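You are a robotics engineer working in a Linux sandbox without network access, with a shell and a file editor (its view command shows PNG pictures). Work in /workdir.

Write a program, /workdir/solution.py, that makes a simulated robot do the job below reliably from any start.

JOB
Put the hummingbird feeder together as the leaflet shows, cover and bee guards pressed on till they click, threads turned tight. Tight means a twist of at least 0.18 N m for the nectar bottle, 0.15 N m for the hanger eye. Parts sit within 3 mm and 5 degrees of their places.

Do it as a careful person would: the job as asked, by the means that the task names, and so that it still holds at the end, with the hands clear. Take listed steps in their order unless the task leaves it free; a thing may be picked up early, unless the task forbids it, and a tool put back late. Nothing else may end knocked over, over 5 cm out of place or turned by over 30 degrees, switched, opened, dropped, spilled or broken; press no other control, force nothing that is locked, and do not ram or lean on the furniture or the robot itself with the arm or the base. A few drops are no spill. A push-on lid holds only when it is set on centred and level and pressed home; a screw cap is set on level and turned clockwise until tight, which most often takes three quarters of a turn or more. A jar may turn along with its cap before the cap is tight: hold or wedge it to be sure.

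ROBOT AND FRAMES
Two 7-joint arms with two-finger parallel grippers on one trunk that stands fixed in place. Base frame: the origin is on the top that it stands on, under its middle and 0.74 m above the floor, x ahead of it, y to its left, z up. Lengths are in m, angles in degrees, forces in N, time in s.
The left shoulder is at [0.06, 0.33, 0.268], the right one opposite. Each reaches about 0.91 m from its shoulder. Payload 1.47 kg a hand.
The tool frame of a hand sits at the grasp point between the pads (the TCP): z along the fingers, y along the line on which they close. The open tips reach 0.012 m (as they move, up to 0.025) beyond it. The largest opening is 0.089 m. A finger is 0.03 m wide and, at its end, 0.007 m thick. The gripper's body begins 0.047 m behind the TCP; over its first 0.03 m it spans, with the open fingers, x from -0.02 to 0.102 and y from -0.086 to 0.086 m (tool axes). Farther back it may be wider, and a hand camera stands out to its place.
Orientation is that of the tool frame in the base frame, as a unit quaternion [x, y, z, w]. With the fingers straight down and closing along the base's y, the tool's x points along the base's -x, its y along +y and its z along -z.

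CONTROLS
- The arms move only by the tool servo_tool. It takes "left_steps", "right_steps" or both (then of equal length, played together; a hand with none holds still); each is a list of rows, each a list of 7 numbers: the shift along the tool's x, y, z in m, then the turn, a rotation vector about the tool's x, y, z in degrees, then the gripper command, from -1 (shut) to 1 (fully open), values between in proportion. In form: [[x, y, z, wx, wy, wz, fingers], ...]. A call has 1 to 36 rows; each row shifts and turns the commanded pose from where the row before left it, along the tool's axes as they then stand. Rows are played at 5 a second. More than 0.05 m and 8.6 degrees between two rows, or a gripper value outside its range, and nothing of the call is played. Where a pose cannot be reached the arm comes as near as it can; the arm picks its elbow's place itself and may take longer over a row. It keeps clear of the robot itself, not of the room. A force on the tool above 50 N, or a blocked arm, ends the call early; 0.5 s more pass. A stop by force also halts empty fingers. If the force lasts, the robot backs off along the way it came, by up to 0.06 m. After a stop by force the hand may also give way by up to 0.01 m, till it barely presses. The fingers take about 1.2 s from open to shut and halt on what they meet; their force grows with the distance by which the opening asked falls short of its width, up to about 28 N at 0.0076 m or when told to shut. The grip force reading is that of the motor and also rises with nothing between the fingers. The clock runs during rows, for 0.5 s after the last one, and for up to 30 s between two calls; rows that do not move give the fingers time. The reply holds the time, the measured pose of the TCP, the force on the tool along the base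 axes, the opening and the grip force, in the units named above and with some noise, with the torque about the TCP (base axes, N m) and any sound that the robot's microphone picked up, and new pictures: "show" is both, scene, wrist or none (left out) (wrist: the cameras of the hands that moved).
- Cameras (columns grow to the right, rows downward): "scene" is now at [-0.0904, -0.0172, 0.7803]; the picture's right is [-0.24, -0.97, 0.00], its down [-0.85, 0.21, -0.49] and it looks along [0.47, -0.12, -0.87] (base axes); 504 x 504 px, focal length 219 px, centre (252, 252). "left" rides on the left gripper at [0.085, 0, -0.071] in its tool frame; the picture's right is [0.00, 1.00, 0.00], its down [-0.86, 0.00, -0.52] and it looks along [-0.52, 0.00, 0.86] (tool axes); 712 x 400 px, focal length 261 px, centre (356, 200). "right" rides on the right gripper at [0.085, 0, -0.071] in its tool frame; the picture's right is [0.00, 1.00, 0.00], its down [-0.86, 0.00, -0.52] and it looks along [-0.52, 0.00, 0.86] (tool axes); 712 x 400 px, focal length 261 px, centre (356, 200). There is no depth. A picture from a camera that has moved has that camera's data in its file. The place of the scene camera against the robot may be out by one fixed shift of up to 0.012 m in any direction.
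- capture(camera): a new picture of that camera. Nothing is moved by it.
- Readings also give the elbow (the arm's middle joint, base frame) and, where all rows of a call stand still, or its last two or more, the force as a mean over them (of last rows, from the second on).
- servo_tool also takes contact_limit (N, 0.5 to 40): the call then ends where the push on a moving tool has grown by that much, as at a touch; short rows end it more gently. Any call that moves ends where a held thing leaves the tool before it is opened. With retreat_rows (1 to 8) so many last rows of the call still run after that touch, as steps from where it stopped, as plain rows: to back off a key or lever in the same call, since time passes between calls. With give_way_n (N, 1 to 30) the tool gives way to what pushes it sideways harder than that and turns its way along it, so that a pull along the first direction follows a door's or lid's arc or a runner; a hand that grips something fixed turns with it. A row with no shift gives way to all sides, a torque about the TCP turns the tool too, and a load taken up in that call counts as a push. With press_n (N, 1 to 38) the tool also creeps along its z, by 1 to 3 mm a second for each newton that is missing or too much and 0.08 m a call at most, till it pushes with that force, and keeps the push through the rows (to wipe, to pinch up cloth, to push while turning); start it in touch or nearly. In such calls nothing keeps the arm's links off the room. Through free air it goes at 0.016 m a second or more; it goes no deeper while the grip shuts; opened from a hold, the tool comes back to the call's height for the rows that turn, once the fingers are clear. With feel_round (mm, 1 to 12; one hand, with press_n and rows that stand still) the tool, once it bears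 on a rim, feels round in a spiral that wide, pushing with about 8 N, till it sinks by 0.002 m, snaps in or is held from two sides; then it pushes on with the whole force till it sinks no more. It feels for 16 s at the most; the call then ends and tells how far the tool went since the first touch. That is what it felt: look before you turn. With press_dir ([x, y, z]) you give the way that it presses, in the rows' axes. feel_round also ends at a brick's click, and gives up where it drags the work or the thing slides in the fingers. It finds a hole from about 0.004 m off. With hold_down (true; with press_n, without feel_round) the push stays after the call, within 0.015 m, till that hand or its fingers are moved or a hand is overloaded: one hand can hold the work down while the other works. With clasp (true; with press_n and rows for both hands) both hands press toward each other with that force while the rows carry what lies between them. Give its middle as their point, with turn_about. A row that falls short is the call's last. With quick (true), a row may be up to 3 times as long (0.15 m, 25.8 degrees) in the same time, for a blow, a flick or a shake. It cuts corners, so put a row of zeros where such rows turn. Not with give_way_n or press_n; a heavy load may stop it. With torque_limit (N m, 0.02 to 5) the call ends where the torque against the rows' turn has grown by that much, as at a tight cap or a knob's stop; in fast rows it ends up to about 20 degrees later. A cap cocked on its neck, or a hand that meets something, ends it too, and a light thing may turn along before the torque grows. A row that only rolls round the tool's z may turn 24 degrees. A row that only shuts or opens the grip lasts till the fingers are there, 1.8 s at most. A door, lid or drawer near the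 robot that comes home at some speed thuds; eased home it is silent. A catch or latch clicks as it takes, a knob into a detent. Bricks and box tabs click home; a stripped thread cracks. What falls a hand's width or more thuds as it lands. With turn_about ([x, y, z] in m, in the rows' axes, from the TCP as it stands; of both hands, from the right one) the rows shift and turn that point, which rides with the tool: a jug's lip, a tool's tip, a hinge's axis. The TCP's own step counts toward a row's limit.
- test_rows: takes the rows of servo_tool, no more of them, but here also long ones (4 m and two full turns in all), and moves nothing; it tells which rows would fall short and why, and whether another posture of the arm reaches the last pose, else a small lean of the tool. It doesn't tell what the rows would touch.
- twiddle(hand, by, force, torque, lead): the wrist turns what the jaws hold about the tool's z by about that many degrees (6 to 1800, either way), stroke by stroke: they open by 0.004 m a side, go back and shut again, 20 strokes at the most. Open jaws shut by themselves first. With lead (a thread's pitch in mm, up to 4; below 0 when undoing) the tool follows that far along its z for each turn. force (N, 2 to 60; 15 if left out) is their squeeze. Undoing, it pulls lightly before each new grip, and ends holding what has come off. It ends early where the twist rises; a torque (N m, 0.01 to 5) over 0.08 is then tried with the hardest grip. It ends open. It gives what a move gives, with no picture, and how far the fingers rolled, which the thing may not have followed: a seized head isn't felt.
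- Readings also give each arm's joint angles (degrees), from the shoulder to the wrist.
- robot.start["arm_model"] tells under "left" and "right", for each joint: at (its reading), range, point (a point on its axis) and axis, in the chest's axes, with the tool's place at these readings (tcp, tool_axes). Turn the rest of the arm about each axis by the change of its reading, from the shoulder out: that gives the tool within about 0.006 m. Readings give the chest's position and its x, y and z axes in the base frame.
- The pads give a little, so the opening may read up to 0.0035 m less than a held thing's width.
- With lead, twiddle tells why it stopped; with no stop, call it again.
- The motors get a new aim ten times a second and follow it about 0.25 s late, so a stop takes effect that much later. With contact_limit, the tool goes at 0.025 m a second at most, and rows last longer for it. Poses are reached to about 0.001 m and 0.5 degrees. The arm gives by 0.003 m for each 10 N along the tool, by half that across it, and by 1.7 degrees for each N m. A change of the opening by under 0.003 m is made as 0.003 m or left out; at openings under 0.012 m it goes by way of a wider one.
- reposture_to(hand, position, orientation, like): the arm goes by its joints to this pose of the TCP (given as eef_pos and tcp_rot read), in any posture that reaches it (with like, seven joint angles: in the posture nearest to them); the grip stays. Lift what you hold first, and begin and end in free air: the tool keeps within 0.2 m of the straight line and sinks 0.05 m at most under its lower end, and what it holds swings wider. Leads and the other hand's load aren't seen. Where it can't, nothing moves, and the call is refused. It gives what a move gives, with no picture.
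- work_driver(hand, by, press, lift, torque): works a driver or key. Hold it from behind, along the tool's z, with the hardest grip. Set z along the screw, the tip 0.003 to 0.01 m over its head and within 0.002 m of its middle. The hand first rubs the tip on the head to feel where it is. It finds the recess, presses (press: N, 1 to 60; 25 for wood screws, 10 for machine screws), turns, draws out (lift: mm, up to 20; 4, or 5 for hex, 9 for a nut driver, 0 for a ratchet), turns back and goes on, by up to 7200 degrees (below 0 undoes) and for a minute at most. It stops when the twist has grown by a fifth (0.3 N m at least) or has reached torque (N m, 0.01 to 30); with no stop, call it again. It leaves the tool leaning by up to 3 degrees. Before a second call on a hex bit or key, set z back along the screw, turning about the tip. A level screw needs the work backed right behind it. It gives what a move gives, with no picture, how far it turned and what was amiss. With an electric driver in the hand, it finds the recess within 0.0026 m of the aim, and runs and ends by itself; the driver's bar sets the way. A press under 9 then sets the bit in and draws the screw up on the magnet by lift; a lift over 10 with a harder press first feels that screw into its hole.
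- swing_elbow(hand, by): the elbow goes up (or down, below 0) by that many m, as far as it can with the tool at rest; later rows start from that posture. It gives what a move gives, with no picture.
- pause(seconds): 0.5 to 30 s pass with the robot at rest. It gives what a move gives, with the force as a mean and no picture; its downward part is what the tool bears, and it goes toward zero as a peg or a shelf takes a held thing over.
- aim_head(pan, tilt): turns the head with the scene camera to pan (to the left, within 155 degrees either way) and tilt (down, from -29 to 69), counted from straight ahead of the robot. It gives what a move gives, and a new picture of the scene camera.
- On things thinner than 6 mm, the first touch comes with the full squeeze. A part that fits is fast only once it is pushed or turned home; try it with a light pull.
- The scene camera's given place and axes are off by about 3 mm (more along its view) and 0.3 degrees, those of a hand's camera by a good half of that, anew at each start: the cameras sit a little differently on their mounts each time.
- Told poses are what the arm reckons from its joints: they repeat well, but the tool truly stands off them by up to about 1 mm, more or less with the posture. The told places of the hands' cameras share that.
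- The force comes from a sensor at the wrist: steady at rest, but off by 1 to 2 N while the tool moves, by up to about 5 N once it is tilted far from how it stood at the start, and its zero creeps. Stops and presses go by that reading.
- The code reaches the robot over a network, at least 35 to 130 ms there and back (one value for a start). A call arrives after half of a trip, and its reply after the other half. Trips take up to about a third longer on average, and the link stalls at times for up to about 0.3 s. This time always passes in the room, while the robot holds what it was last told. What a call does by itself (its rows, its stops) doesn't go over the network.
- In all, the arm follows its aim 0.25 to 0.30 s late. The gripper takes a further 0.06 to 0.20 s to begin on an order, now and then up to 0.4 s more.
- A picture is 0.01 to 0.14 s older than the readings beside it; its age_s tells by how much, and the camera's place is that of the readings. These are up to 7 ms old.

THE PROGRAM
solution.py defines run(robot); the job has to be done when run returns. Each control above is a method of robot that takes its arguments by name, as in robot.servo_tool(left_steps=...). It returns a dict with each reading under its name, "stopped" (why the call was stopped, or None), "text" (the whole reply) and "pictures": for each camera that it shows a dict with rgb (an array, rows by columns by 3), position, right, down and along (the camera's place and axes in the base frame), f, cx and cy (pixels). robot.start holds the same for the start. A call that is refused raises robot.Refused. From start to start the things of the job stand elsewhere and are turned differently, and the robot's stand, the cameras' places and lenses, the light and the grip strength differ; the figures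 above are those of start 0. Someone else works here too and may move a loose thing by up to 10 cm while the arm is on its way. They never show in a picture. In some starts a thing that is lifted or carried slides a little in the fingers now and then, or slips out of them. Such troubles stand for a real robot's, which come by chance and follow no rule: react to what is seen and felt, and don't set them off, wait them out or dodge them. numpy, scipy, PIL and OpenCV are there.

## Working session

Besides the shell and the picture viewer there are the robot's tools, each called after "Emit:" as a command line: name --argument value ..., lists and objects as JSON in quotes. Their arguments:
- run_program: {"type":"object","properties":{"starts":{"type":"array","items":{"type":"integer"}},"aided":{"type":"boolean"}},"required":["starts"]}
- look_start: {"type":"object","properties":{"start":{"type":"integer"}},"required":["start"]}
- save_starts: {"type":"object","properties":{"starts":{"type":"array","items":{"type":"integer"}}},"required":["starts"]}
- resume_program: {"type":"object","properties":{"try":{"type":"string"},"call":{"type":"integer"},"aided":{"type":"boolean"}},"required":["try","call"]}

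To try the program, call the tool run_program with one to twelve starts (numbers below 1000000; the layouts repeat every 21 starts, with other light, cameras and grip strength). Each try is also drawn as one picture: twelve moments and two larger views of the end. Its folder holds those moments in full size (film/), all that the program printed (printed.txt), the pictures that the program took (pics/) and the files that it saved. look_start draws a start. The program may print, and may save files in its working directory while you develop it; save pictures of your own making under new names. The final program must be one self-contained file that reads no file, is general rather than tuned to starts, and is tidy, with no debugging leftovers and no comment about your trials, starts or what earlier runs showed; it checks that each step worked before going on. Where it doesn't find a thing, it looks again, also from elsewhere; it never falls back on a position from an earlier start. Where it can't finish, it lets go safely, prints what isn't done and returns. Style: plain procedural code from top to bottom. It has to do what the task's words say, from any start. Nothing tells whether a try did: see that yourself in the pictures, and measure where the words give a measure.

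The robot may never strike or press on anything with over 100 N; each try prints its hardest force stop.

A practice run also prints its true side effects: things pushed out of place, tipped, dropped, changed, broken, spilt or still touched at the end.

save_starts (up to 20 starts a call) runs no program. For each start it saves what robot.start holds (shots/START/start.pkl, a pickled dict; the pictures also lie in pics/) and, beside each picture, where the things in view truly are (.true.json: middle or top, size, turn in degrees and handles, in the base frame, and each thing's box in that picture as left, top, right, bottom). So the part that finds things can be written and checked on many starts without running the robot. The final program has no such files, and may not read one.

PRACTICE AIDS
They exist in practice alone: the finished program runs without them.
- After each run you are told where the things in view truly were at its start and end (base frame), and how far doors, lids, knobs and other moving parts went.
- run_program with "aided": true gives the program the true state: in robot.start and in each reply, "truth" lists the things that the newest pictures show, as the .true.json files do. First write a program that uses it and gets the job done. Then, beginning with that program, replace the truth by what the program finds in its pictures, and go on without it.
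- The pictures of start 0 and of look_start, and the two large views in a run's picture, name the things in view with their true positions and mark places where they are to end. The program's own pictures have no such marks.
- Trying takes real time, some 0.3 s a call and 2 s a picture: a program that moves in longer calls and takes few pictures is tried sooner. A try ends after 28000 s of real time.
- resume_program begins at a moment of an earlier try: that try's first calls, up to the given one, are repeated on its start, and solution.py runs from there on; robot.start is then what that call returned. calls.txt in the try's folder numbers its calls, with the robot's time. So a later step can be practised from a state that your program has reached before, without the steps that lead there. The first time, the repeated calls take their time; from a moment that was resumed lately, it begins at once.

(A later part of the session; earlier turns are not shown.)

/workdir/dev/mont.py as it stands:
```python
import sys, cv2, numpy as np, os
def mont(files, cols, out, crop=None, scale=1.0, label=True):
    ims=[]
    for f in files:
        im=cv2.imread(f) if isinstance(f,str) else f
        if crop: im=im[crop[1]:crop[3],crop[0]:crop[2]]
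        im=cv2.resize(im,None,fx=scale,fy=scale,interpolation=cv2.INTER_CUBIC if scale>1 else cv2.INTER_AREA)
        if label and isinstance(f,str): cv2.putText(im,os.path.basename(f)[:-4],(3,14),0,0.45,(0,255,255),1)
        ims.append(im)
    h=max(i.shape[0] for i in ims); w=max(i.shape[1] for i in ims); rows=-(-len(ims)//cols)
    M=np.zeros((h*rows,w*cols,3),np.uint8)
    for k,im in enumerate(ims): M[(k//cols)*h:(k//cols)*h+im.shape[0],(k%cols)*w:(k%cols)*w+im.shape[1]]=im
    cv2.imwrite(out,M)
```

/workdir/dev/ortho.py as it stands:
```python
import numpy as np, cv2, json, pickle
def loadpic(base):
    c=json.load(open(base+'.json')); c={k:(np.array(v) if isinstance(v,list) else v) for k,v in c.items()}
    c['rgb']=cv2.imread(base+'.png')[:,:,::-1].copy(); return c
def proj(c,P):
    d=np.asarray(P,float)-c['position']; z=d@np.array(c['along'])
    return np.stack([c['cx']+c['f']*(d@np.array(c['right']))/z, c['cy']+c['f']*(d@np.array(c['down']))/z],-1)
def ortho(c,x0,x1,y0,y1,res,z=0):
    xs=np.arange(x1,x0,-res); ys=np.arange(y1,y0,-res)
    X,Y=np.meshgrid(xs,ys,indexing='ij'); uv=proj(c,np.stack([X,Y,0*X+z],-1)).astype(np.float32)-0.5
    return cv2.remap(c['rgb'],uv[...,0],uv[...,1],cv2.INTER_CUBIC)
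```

Emit:
resume_program --try "010_start14" --call 113 --aided true

```text
start 14: the program ran to its end; ended at 229 s after 66 calls; force stops 0; side effects: feeder hanger is still touched; picture: runs/011_start14/film.png
truly, at the start (base frame, m): feeder basin middle [0.403, -0.203, 0.017], turned -141.0 degrees; perch ring middle [0.569, -0.3, 0.006], turned -44.0 degrees; feeder flower middle [0.63, -0.475, 0.004], turned -162.0 degrees; feeder flower middle [0.598, -0.121, 0.004], turned 19.0 degrees; feeder flower middle [0.461, -0.075, 0.004], turned -94.0 degrees; feeder flower middle [0.671, -0.416, 0.004], turned 112.0 degrees; feeder flower middle [0.707, -0.344, 0.004], turned -99.0 degrees; ant moat middle [0.685, -0.165, 0.007], turned 50.0 degrees; feeder cover middle [0.248, -0.124, 0.018], turned -139.0 degrees; bee guard middle [0.514, -0.163, 0.007], turned -121.0 degrees; bee guard middle [0.381, 0.192, 0.007], turned 22.0 degrees; bee guard middle [0.656, -0.064, 0.007], turned -48.0 degrees; bee guard middle [0.299, 0.121, 0.007], turned -140.0 degrees; nectar bottle middle [0.171, 0.057, 0.026], turned 115.0 degrees; hanger eye middle [0.493, 0.064, 0.011], turned 23.0 degrees; leaflet middle [0.389, -0.526, 0.133], turned 135.0 degrees
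truly, at the end (base frame, m): feeder basin middle [0.411, -0.202, 0.017], turned -163.0 degrees; perch ring middle [0.412, -0.202, 0.014], turned -64.0 degrees; feeder flower middle [0.63, -0.475, 0.004], turned -162.0 degrees; feeder flower middle [0.598, -0.121, 0.004], turned 19.0 degrees; feeder flower middle [0.461, -0.075, 0.004], turned -94.0 degrees; feeder flower middle [0.707, -0.344, 0.004], turned -99.0 degrees; ant moat middle [0.411, -0.202, 0.18], turned 50.0 degrees; feeder cover middle [0.411, -0.202, 0.041], turned -141.0 degrees; bee guard middle [0.514, -0.163, 0.007], turned -121.0 degrees; bee guard middle [0.381, 0.192, 0.007], turned 22.0 degrees; bee guard middle [0.656, -0.064, 0.007], turned -48.0 degrees; bee guard middle [0.299, 0.121, 0.007], turned -140.0 degrees; nectar bottle middle [0.411, -0.202, 0.113], turned -154.0 degrees; hanger eye middle [0.411, -0.202, 0.208], turned 123.0 degrees; leaflet middle [0.389, -0.526, 0.133], turned 135.0 degrees
.7] T [0.06, -0.02, -0.01] w 0.0535 27.1 []
{'name': 'nectar bottle', 'centre': [0.41, -0.202, 0.113], 'yaw': -154.0, 'tilt': 0, 'foot_top_z': [0.038, 0.189]} {'name': 'ant moat', 'centre': [0.409, -0.202, 0.22], 'yaw': 50.0, 'tilt': 0, 'foot_top_z': [0.213, 0.227]}
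   fine [-0.8 -0.1  0.2]
   fine [ 0.3 -0.3  0.2]
   fine [ 0.2 -0.3  0.2]
   fine [-0.7  0.2 -0.8]
moat down t 189.4 [ 411.7 -202.3  198.3] F [0.2, -0.3, 1.1] T [0.03, 0.03, -0.01] w 0.0535 27.2 ['TOUCH']
{'name': 'nectar bottle', 'centre': [0.411, -0.202, 0.113], 'yaw': -154.0, 'tilt': 0, 'foot_top_z': [0.038, 0.189]} {'name': 'ant moat', 'centre': [0.411, -0.202, 0.18], 'yaw': 50.0, 'tilt': 0, 'foot_top_z': [0.173, 0.187]}
{'name': 'nectar bottle', 'centre': [0.411, -0.202, 0.113], 'yaw': -154.0, 'tilt': 0, 'foot_top_z': [0.038, 0.189]} {'name': 'ant moat', 'centre': [0.411, -0.202, 0.18], 'yaw': 50.0, 'tilt': 0, 'foot_top_z': [0.173, 0.187]}
eye t 200.0 [494.6  61.4  29.9] F [0.3, -1.0, -0.9] T [0.26, 0.02, -0.05] w 0.0221 27.6 []
{'name': 'hanger eye', 'centre': [0.493, 0.065, 0.072], 'yaw': 23.0, 'tilt': 90, 'foot_top_z': [0.061, 0.083]}
over t 205.5 [313.  -10.9  70.2] F [0.6, 0.3, -1.4] T [-0.07, 0.05, -0.03] w 0.0221 27.5 []
{'name': 'hanger eye', 'centre': [0.329, 0.0, 0.067], 'yaw': 123.0, 'tilt': 0, 'foot_top_z': [0.04, 0.095]}
stood t 208.3 [315.3  -9.6  29.8] F [0.2, 0.0, -0.1] T [-0.02, -0.03, -0.04] w 0.0221 28.5 ['TOUCH']
{'name': 'hanger eye', 'centre': [0.331, 0.001, 0.027], 'yaw': 123.0, 'tilt': 0, 'foot_top_z': [0.0, 0.055]}
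{'name': 'hanger eye', 'centre': [0.331, 0.001, 0.027], 'yaw': 123.0, 'tilt': 0, 'foot_top_z': [0.0, 0.054]}
{'name': 'hanger eye', 'centre': [0.331, 0.001, 0.027], 'yaw': 123.0, 'tilt': 0, 'foot_top_z': [0.0, 0.054]}
top grip t 218.0 [331.1   0.4  39. ] F [-0.1, -0.3, 0.2] T [0.03, 0.01, 0.0] w 0.0221 27.4 []
{'name': 'hanger eye', 'centre': [0.411, -0.202, 0.237], 'yaw': 123.0, 'tilt': 0, 'foot_top_z': [0.21, 0.265]} {'name': 'nectar bottle', 'centre': [0.411, -0.202, 0.113], 'yaw': -154.0, 'tilt': 0, 'foot_top_z': [0.038, 0.189]}
   fine [-0.3 -0.6  0.4]
   fine [ 0.7  0.4 -0.7]
   fine [0.  0.7 0.5]
   fine [-0.3 -0.2 -0.3]
on stud t 229.0 [ 411.  -201.9  219.5] F [0.1, -0.3, 0.7] T [0.02, -0.03, 0.01] w 0.0221 27.5 ['TOUCH']
{'name': 'hanger eye', 'centre': [0.411, -0.202, 0.208], 'yaw': 123.0, 'tilt': 0, 'foot_top_z': [0.18, 0.235]} {'name': 'nectar bottle', 'centre': [0.411, -0.202, 0.113], 'yaw': -154.0, 'tilt': 0, 'foot_top_z': [0.038, 0.189]}
```

```bash
cd /workdir; head -c 2400 runs/011_start14/printed.txt; tail -1 runs/011_start14/calls.txt;  python3 -c "
import sys,glob; sys.path.insert(0,'dev')
from mont import *
f=sorted(glob.glob('runs/011_start14/pics/*.png'))[-18:]
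mont(f,6,'tmp/a.png',crop=(176,40,536,400),scale=0.9)
"
```

```text
unload t 157.1 [ 411.6 -199.5  153.2] F [2.9, 0.1, 9.0] T [-0.13, 0.05, 0.09] w 0.0515 27.6 []
unload t 157.9 [ 411.5 -199.6  153.2] F [2.5, 1.5, 7.6] T [-0.15, 0.0, 0.04] w 0.0515 27.3 []
open t 159.8 [ 411.3 -199.7  153.2] F [-0.2, 0.2, 0.2] T [-0.04, -0.03, 0.0] w 0.0888 0.0 []
cal [  1.03  -1.8    1.07   0.93  -5.73  -0.28 -95.22] [ 85.83   0.46 -70.15]
moat t 179.4 [ 685.6 -164.7   25.5] F [-0.6, -0.6, 1.7] T [0.06, -0.02, -0.01] w 0.0535 27.1 []
{'name': 'nectar bottle', 'centre': [0.41, -0.202, 0.113], 'yaw': -154.0, 'tilt': 0, 'foot_top_z': [0.038, 0.189]} {'name': 'ant moat', 'centre': [0.409, -0.202, 0.22], 'yaw': 50.0, 'tilt': 0, 'foot_top_z': [0.213, 0.227]}
   fine [-0.8 -0.1  0.2]
   fine [ 0.3 -0.3  0.2]
   fine [ 0.2 -0.3  0.2]
   fine [-0.7  0.2 -0.8]
moat down t 189.4 [ 411.7 -202.3  198.3] F [0.2, -0.3, 1.1] T [0.03, 0.03, -0.01] w 0.0535 27.2 ['TOUCH']
{'name': 'nectar bottle', 'centre': [0.411, -0.202, 0.113], 'yaw': -154.0, 'tilt': 0, 'foot_top_z': [0.038, 0.189]} {'name': 'ant moat', 'centre': [0.411, -0.202, 0.18], 'yaw': 50.0, 'tilt': 0, 'foot_top_z': [0.173, 0.187]}
{'name': 'nectar bottle', 'centre': [0.411, -0.202, 0.113], 'yaw': -154.0, 'tilt': 0, 'foot_top_z': [0.038, 0.189]} {'name': 'ant moat', 'centre': [0.411, -0.202, 0.18], 'yaw': 50.0, 'tilt': 0, 'foot_top_z': [0.173, 0.187]}
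eye t 200.0 [494.6  61.4  29.9] F [0.3, -1.0, -0.9] T [0.26, 0.02, -0.05] w 0.0221 27.6 []
{'name': 'hanger eye', 'centre': [0.493, 0.065, 0.072], 'yaw': 23.0, 'tilt': 90, 'foot_top_z': [0.061, 0.083]}
over t 205.5 [313.  -10.9  70.2] F [0.6, 0.3, -1.4] T [-0.07, 0.05, -0.03] w 0.0221 27.5 []
{'name': 'hanger eye', 'centre': [0.329, 0.0, 0.067], 'yaw': 123.0, 'tilt': 0, 'foot_top_z': [0.04, 0.095]}
stood t 208.3 [315.3  -9.6  29.8] F [0.2, 0.0, -0.1] T [-0.02, -0.03, -0.04] w 0.0221 28.5 ['TOUCH']
{'name': 'hanger eye', 'centre': [0.331, 0.001, 0.027], 'yaw': 123.0, 'tilt': 0, 'foot_top_z': [0.0, 0.055]}
{'name': 'hanger eye', 'centre': [0.331, 0.001, 0.027], 'yaw': 123.0, 'tilt': 0, 'foot_top_z': [0.0, 0.054]}
{'name': 'hanger eye', 'centre': [0.331, 0.001, 0.027], 'yaw': 123.0, 'tilt': 0, 'foot_top_z': [0.0, 0.054]}
top grip t 218.0 [331.1   0.4  39. ] F [-0.1, -0.3, 0.2] T [0.03, 0.01, 0.0] w 0.0221 27.4 []
{'name': 'hanger eye', 'centre': [0.411, -0.202, 0.237], 'yaw': 123.0, 'tilt': 0, 'foot_top_z': [0.21, 0.265]} {'name': 'nectar bottle', 'centr179 229.1 s capture
```

View /workdir/tmp/a.png

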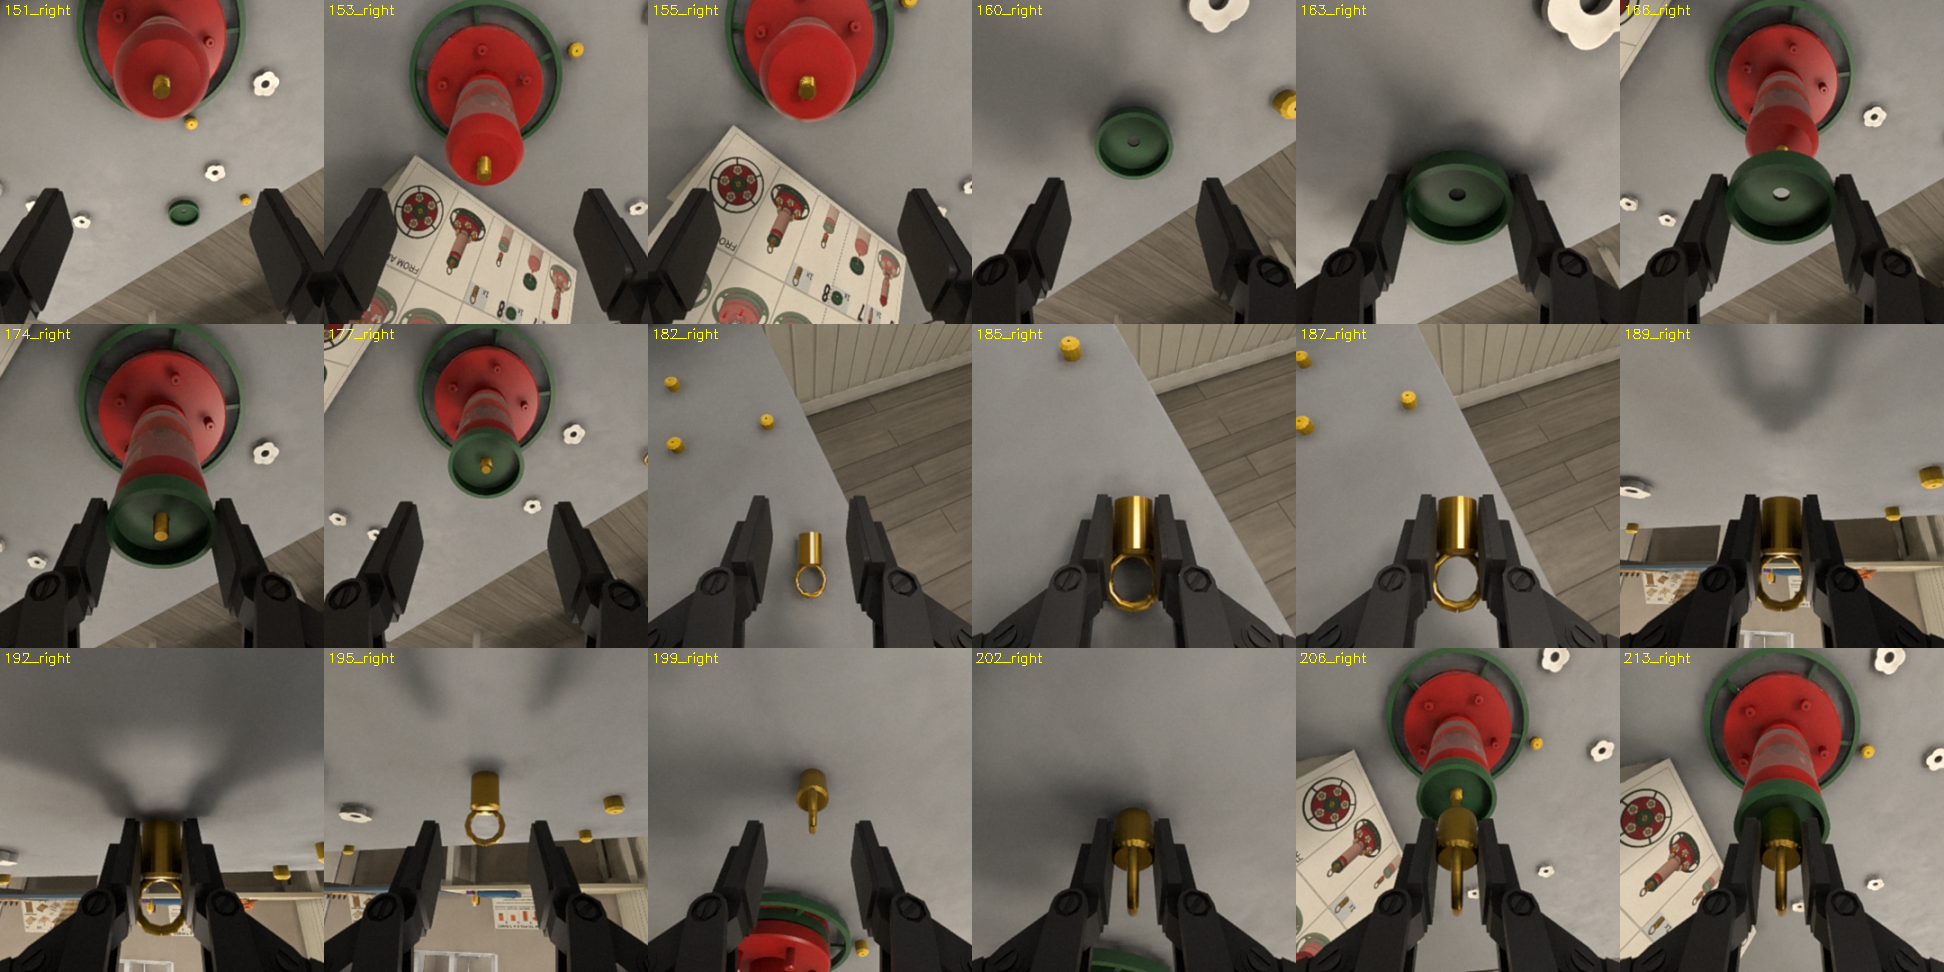

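```bash
cd /workdir; ls; ls dev runs
```

```text
dev
pics
runs
shots
solution.py
start0
tmp
dev:
__pycache__
base0.py
e1.py
e2.py
e3.py
e3lib.py
e4.py
e4lib.py
e5.py
e6.py
e7.py
fing.py
kin.py
kin_test.py
meas.py
mont.py
ortho.py
prof.py
t.py

runs:
002_start1
004_start0
005_start14
006_start14
007_start14
008_start14
009_start14
010_start14
011_start14
```

```bash
cd /workdir/dev; cat base0.py kin.py e3lib.py e4lib.py
```

```text
import numpy as np, cv2, time, os, sys
from scipy.spatial.transform import Rotation as Rot

def pose(r, h):
    return np.array(r[h+'_eef_pos'], float), Rot.from_quat(r[h+'_tcp_rot']).as_matrix()

def down(yaw):
    # tool z down; yaw = direction of tool x in the base frame (deg)
    c, s = np.cos(np.radians(yaw)), np.sin(np.radians(yaw))
    x = np.array([c, s, 0.]); z = np.array([0, 0, -1.])
    return np.column_stack([x, np.cross(z, x), z])

def rows_to(p, R, p1, R1, g, step=0.045, turn=8.0):
    rv = Rot.from_matrix(R.T @ R1).as_rotvec()
    n = int(max(1, np.ceil(np.linalg.norm(p1-p)/step), np.ceil(np.degrees(np.linalg.norm(rv))/turn)))
    rows = []
    for i in range(n):
        Ri = R @ Rot.from_rotvec(rv*i/n).as_matrix()
        rows.append([*(Ri.T @ (p1-p)/n), *np.degrees(rv/n), g])
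    return [[float(v) for v in r] for r in rows]

class S: pass

def init(robot):
    S.robot = robot; S.r = robot.start; S.g = {'left': 1., 'right': 1.}

def move(h, p1, R1=None, g=None, step=0.045, turn=8.0, **kw):
    p, R = pose(S.r, h)
    if R1 is None: R1 = R
    if g is not None: S.g[h] = g
    rows = rows_to(p, R, np.array(p1, float), R1, S.g[h], step, turn)
    while rows:
        S.r = S.robot.servo_tool(**{h+'_steps': rows[:36]}, **kw)
        rows = rows[36:]
        if S.r['stopped']:
            break
    return S.r

CAMP = np.array([0.085, 0, -0.071])
def cam_pose(c, along, right):
    along = np.array(along, float); along /= np.linalg.norm(along)
    right = np.array(right, float); right -= along*(right@along); right /= np.linalg.norm(right)
    dn = np.cross(along, right)
    Z = -0.5165*dn + 0.8562*along; Z /= np.linalg.norm(Z)
    R = np.column_stack([np.cross(right, Z), right, Z])
    return np.array(c) - R @ CAMP, R

# ---------------------------------------------------------------- arm kinematics

SHOULDER = {'left': np.array([0.06, 0.33, 0.268]), 'right': np.array([0.06, -0.33, 0.268])}
SIGN = {'left': np.array([-1, 1, -1, 1, -1, 1, -1.]), 'right': np.ones(7)}
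Q_MIN = np.radians([-175, -116, -175, -3, -175, -95, -175])
Q_MAX = np.radians([175, 118, 175, 181, 175, 178, 175])
JOINT_AXIS = [2, 1, 2, 1, 2, 1, 2]
JOINT_STEP = np.array([[0, 0, 0], [0, 0, 0], [0, 0, 0], [0.0525, 0, 0.293], [-0.0775, 0, 0.3425], [0, 0, 0],
                       [-0.076, 0, 0.097]])
FLANGE_TO_TCP = 0.1498
TOOL_FLIP = np.diag([-1., -1, 1])


def turn_about_axis(axis, angle):
    """Rotation matrices about a coordinate axis (0, 1, 2) for an array of angles in radians."""
    angle = np.asarray(angle, float)
    i, j = (axis + 1) % 3, (axis + 2) % 3
    R = np.zeros(angle.shape + (3, 3))
    R[..., axis, axis] = 1
    R[..., i, i] = R[..., j, j] = np.cos(angle)
    R[..., j, i] = np.sin(angle)
    R[..., i, j] = -R[..., j, i]
    return R


def link_frames(hand, q):
    """Origins (n, 8, 3) and axes (n, 8, 3, 3) of the seven links and the tool for postures q (n, 7)."""
    q = np.atleast_2d(q) * SIGN[hand]
    P, R = np.zeros((len(q), 8, 3)), np.zeros((len(q), 8, 3, 3))
    p, r = SHOULDER[hand], np.eye(3)
    for j in range(7):
        p = p + r @ JOINT_STEP[j]
        r = r @ turn_about_axis(JOINT_AXIS[j], q[:, j])
        P[:, j], R[:, j] = p, r
    P[:, 7], R[:, 7] = p + r[:, :, 2] * FLANGE_TO_TCP, r @ TOOL_FLIP
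    return P, R


def postures_for(hand, p, R, step=3.0):
    """All postures that put the tool at (p, R), sampled along the last joint."""
    q7 = np.radians(np.arange(-174, 174.01, step))
    R6 = R @ TOOL_FLIP @ turn_about_axis(2, -q7)
    w = p - R[:, 2] * FLANGE_TO_TCP - R6 @ JOINT_STEP[6] - SHOULDER[hand]
    a, b = JOINT_STEP[3], JOINT_STEP[4]
    la, lb, d = np.linalg.norm(a), np.linalg.norm(b), np.linalg.norm(w, axis=1)
    cosine = (d * d - la * la - lb * lb) / (2 * la * lb)
    ok = np.abs(cosine) < 1
    q7, R6, w, d = q7[ok], R6[ok], w[ok], d[ok]
    q4 = np.arccos(cosine[ok]) + np.arctan2(a[0], a[2]) - np.arctan2(b[0], b[2])
    R4 = turn_about_axis(1, q4)
    w5 = np.einsum('nji,j->ni', R4, a) + b
    w6 = np.einsum('nji,nj->ni', R6, w)
    sine = -w6[:, 1] / w5[:, 0]
    ok = np.abs(sine) < 1
    found = []
    for q5 in (np.arcsin(sine[ok]), np.pi - np.arcsin(sine[ok])):
        q6 = np.arctan2(w5[ok, 0] * np.cos(q5), w5[ok, 2]) - np.arctan2(w6[ok, 0], w6[ok, 2])
        R3 = R6[ok] @ (R4[ok] @ turn_about_axis(2, q5) @ turn_about_axis(1, q6)).transpose(0, 2, 1)
        for s in (1, -1):
            q2 = s * np.arccos(np.clip(R3[:, 2, 2], -1, 1))
            q1 = np.arctan2(s * R3[:, 1, 2], s * R3[:, 0, 2])
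            q3 = np.arctan2(s * R3[:, 2, 1], -s * R3[:, 2, 0])
            found.append(np.column_stack([q1, q2, q3, q4[ok], q5, q6, q7[ok]]))
    q = np.vstack(found) * SIGN[hand]
    q = (q - Q_MIN) % (2 * np.pi) + Q_MIN
    return q[(q < Q_MAX).all(axis=1)]
np.set_printoptions(precision=3,suppress=True,linewidth=170)
def qnow(h): return np.radians(S.r[h+'_joint angles'])
def best(h,p,R):
    Q=postures_for(h,p,R,1.0)
    if not len(Q): return None
    c=np.abs(Q[:,2])+0.5*np.abs(Q[:,4])+0.05*np.abs(Q-qnow(h)).sum(1)
    return Q[c.argmin()]
def rep(h,p,R):
    q=best(h,np.array(p,float),R)
    if q is None: print('no ik',p); return False
    try:
        S.r=S.robot.reposture_to(hand=h,position=[float(v) for v in p],orientation=Rot.from_matrix(R).as_quat().tolist(),like=np.degrees(q).tolist())
    except S.robot.Refused as e:
        print('refused',p,np.degrees(q),e); return False
    if S.r['stopped']: print(S.r['stopped'])
    return True
STD=('t:','left_','right_','chest','head','left joints','right joints')
def say(tag,h='right'):
    r=S.r
    print(tag,'t',r['t'],np.array(r[h+'_eef_pos'])*1000,'F',r[h+'_wrist_force'],'T',r[h+'_ft_torque'],'w',r[h+'_gripper_width'],r[h+'_grasp_force'],[l[:150] if 'as was asked' not in l else 'TOUCH' for l in r['text'].split('\n') if not l.startswith(STD)])
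def G(w): return float(np.clip(2*w/0.0888-1,-1,1))
def grip(h,g,n=1):
    S.g[h]=g; S.r=S.robot.servo_tool(**{h+'_steps':[[0,0,0,0,0,0,g]]*n}); 
def still(h,n,**kw):
    S.r=S.robot.servo_tool(**{h+'_steps':[[0,0,0,0,0,0,S.g[h]]]*n},**kw)
def shot(cam,*names):
    r=S.robot.capture(camera=cam)
    for t in r.get('truth',[]):
        if any(n in t['name'] for n in names): print('   ',t['name'],t['centre'],t['yaw'],t['tilt'],t['foot_top_z'],{k:v for k,v in t.items() if k not in('name','centre','yaw','tilt','foot_top_z','size','box')})
    return r
def find(r,name,near):
    T=[t for t in r['truth'] if name in t['name']]
    return min(T,key=lambda t:np.hypot(t['centre'][0]-near[0],t['centre'][1]-near[1]))
def U(a): return np.array([np.cos(np.radians(a)),np.sin(np.radians(a)),0])
def Z(z): return np.array([0,0,z])
def upto(h,z): p=pose(S.r,h)[0]; move(h,[p[0],p[1],z])
import pickle
sys.path.insert(0,'/workdir/dev')
import meas, fing
from ortho import proj
GG=np.load('/workdir/tmp/g.npy')
S.E={}; S.n=0
def pic(h,tag=''):
    r=S.robot.capture(camera=h); c=dict(r['pictures'][h]); p,R=pose(S.r,h)
    for k in ('position','right','down','along'): c[k]=np.array(c[k],float)
    S.n+=1; pickle.dump((c,{k:v for k,v in S.r.items() if k!='pictures'},r.get('truth')),open(f'p{S.n:03d}_{tag}.pkl','wb'))
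    S.K=(R.T@(c['position']-p)*1000); S.truth=r.get('truth')
    if h in S.E:
        n=meas.adj(fing.NOM,S.E[h][:6]); c['position']=p+R@n['position']
        for k in ('right','down','along'): c[k]=R@n[k]
    return c
def calib(h):
    c=pic(h,'cal'); S.E[h]=fing.fit(c['rgb'],GG)[0]; print('cal',S.E[h]*1000,S.K)
def back(c,uv,z):
    d=c['along']+c['right']*(uv[0]-c['cx'])/c['f']+c['down']*(uv[1]-c['cy'])/c['f']
    return c['position']+d*(z-c['position'][2])/d[2]
def dotat(c,P,rad): return back(c,meas.dot(c,np.array(P),rad),P[2])
def tr(name,near):
    t=find({'truth':S.truth},name,near); return {k:v for k,v in t.items() if k not in ('size','box')}
def tilted(u,al,sgn=1):
    a=np.radians(al); z=-u*np.sin(a)-Z(np.cos(a)); x=sgn*(-u*np.cos(a)+Z(np.sin(a)))
    return np.column_stack([x,np.cross(z,x),z])
def roll(h,a,g,**kw):
    n=int(np.ceil(abs(a)/(24 if not kw else 8))); S.g[h]=g
    S.r=S.robot.servo_tool(**{h+'_steps':[[0,0,0,0,0,a/n,g]]*n},**kw)
def fine(h,p,R=None):
    for k in range(4):
        e=(np.array(p)-pose(S.r,h)[0])*1000; print('   fine',e)
        if np.abs(e[:2]).max()<0.25: break
        move(h,p,R)
```

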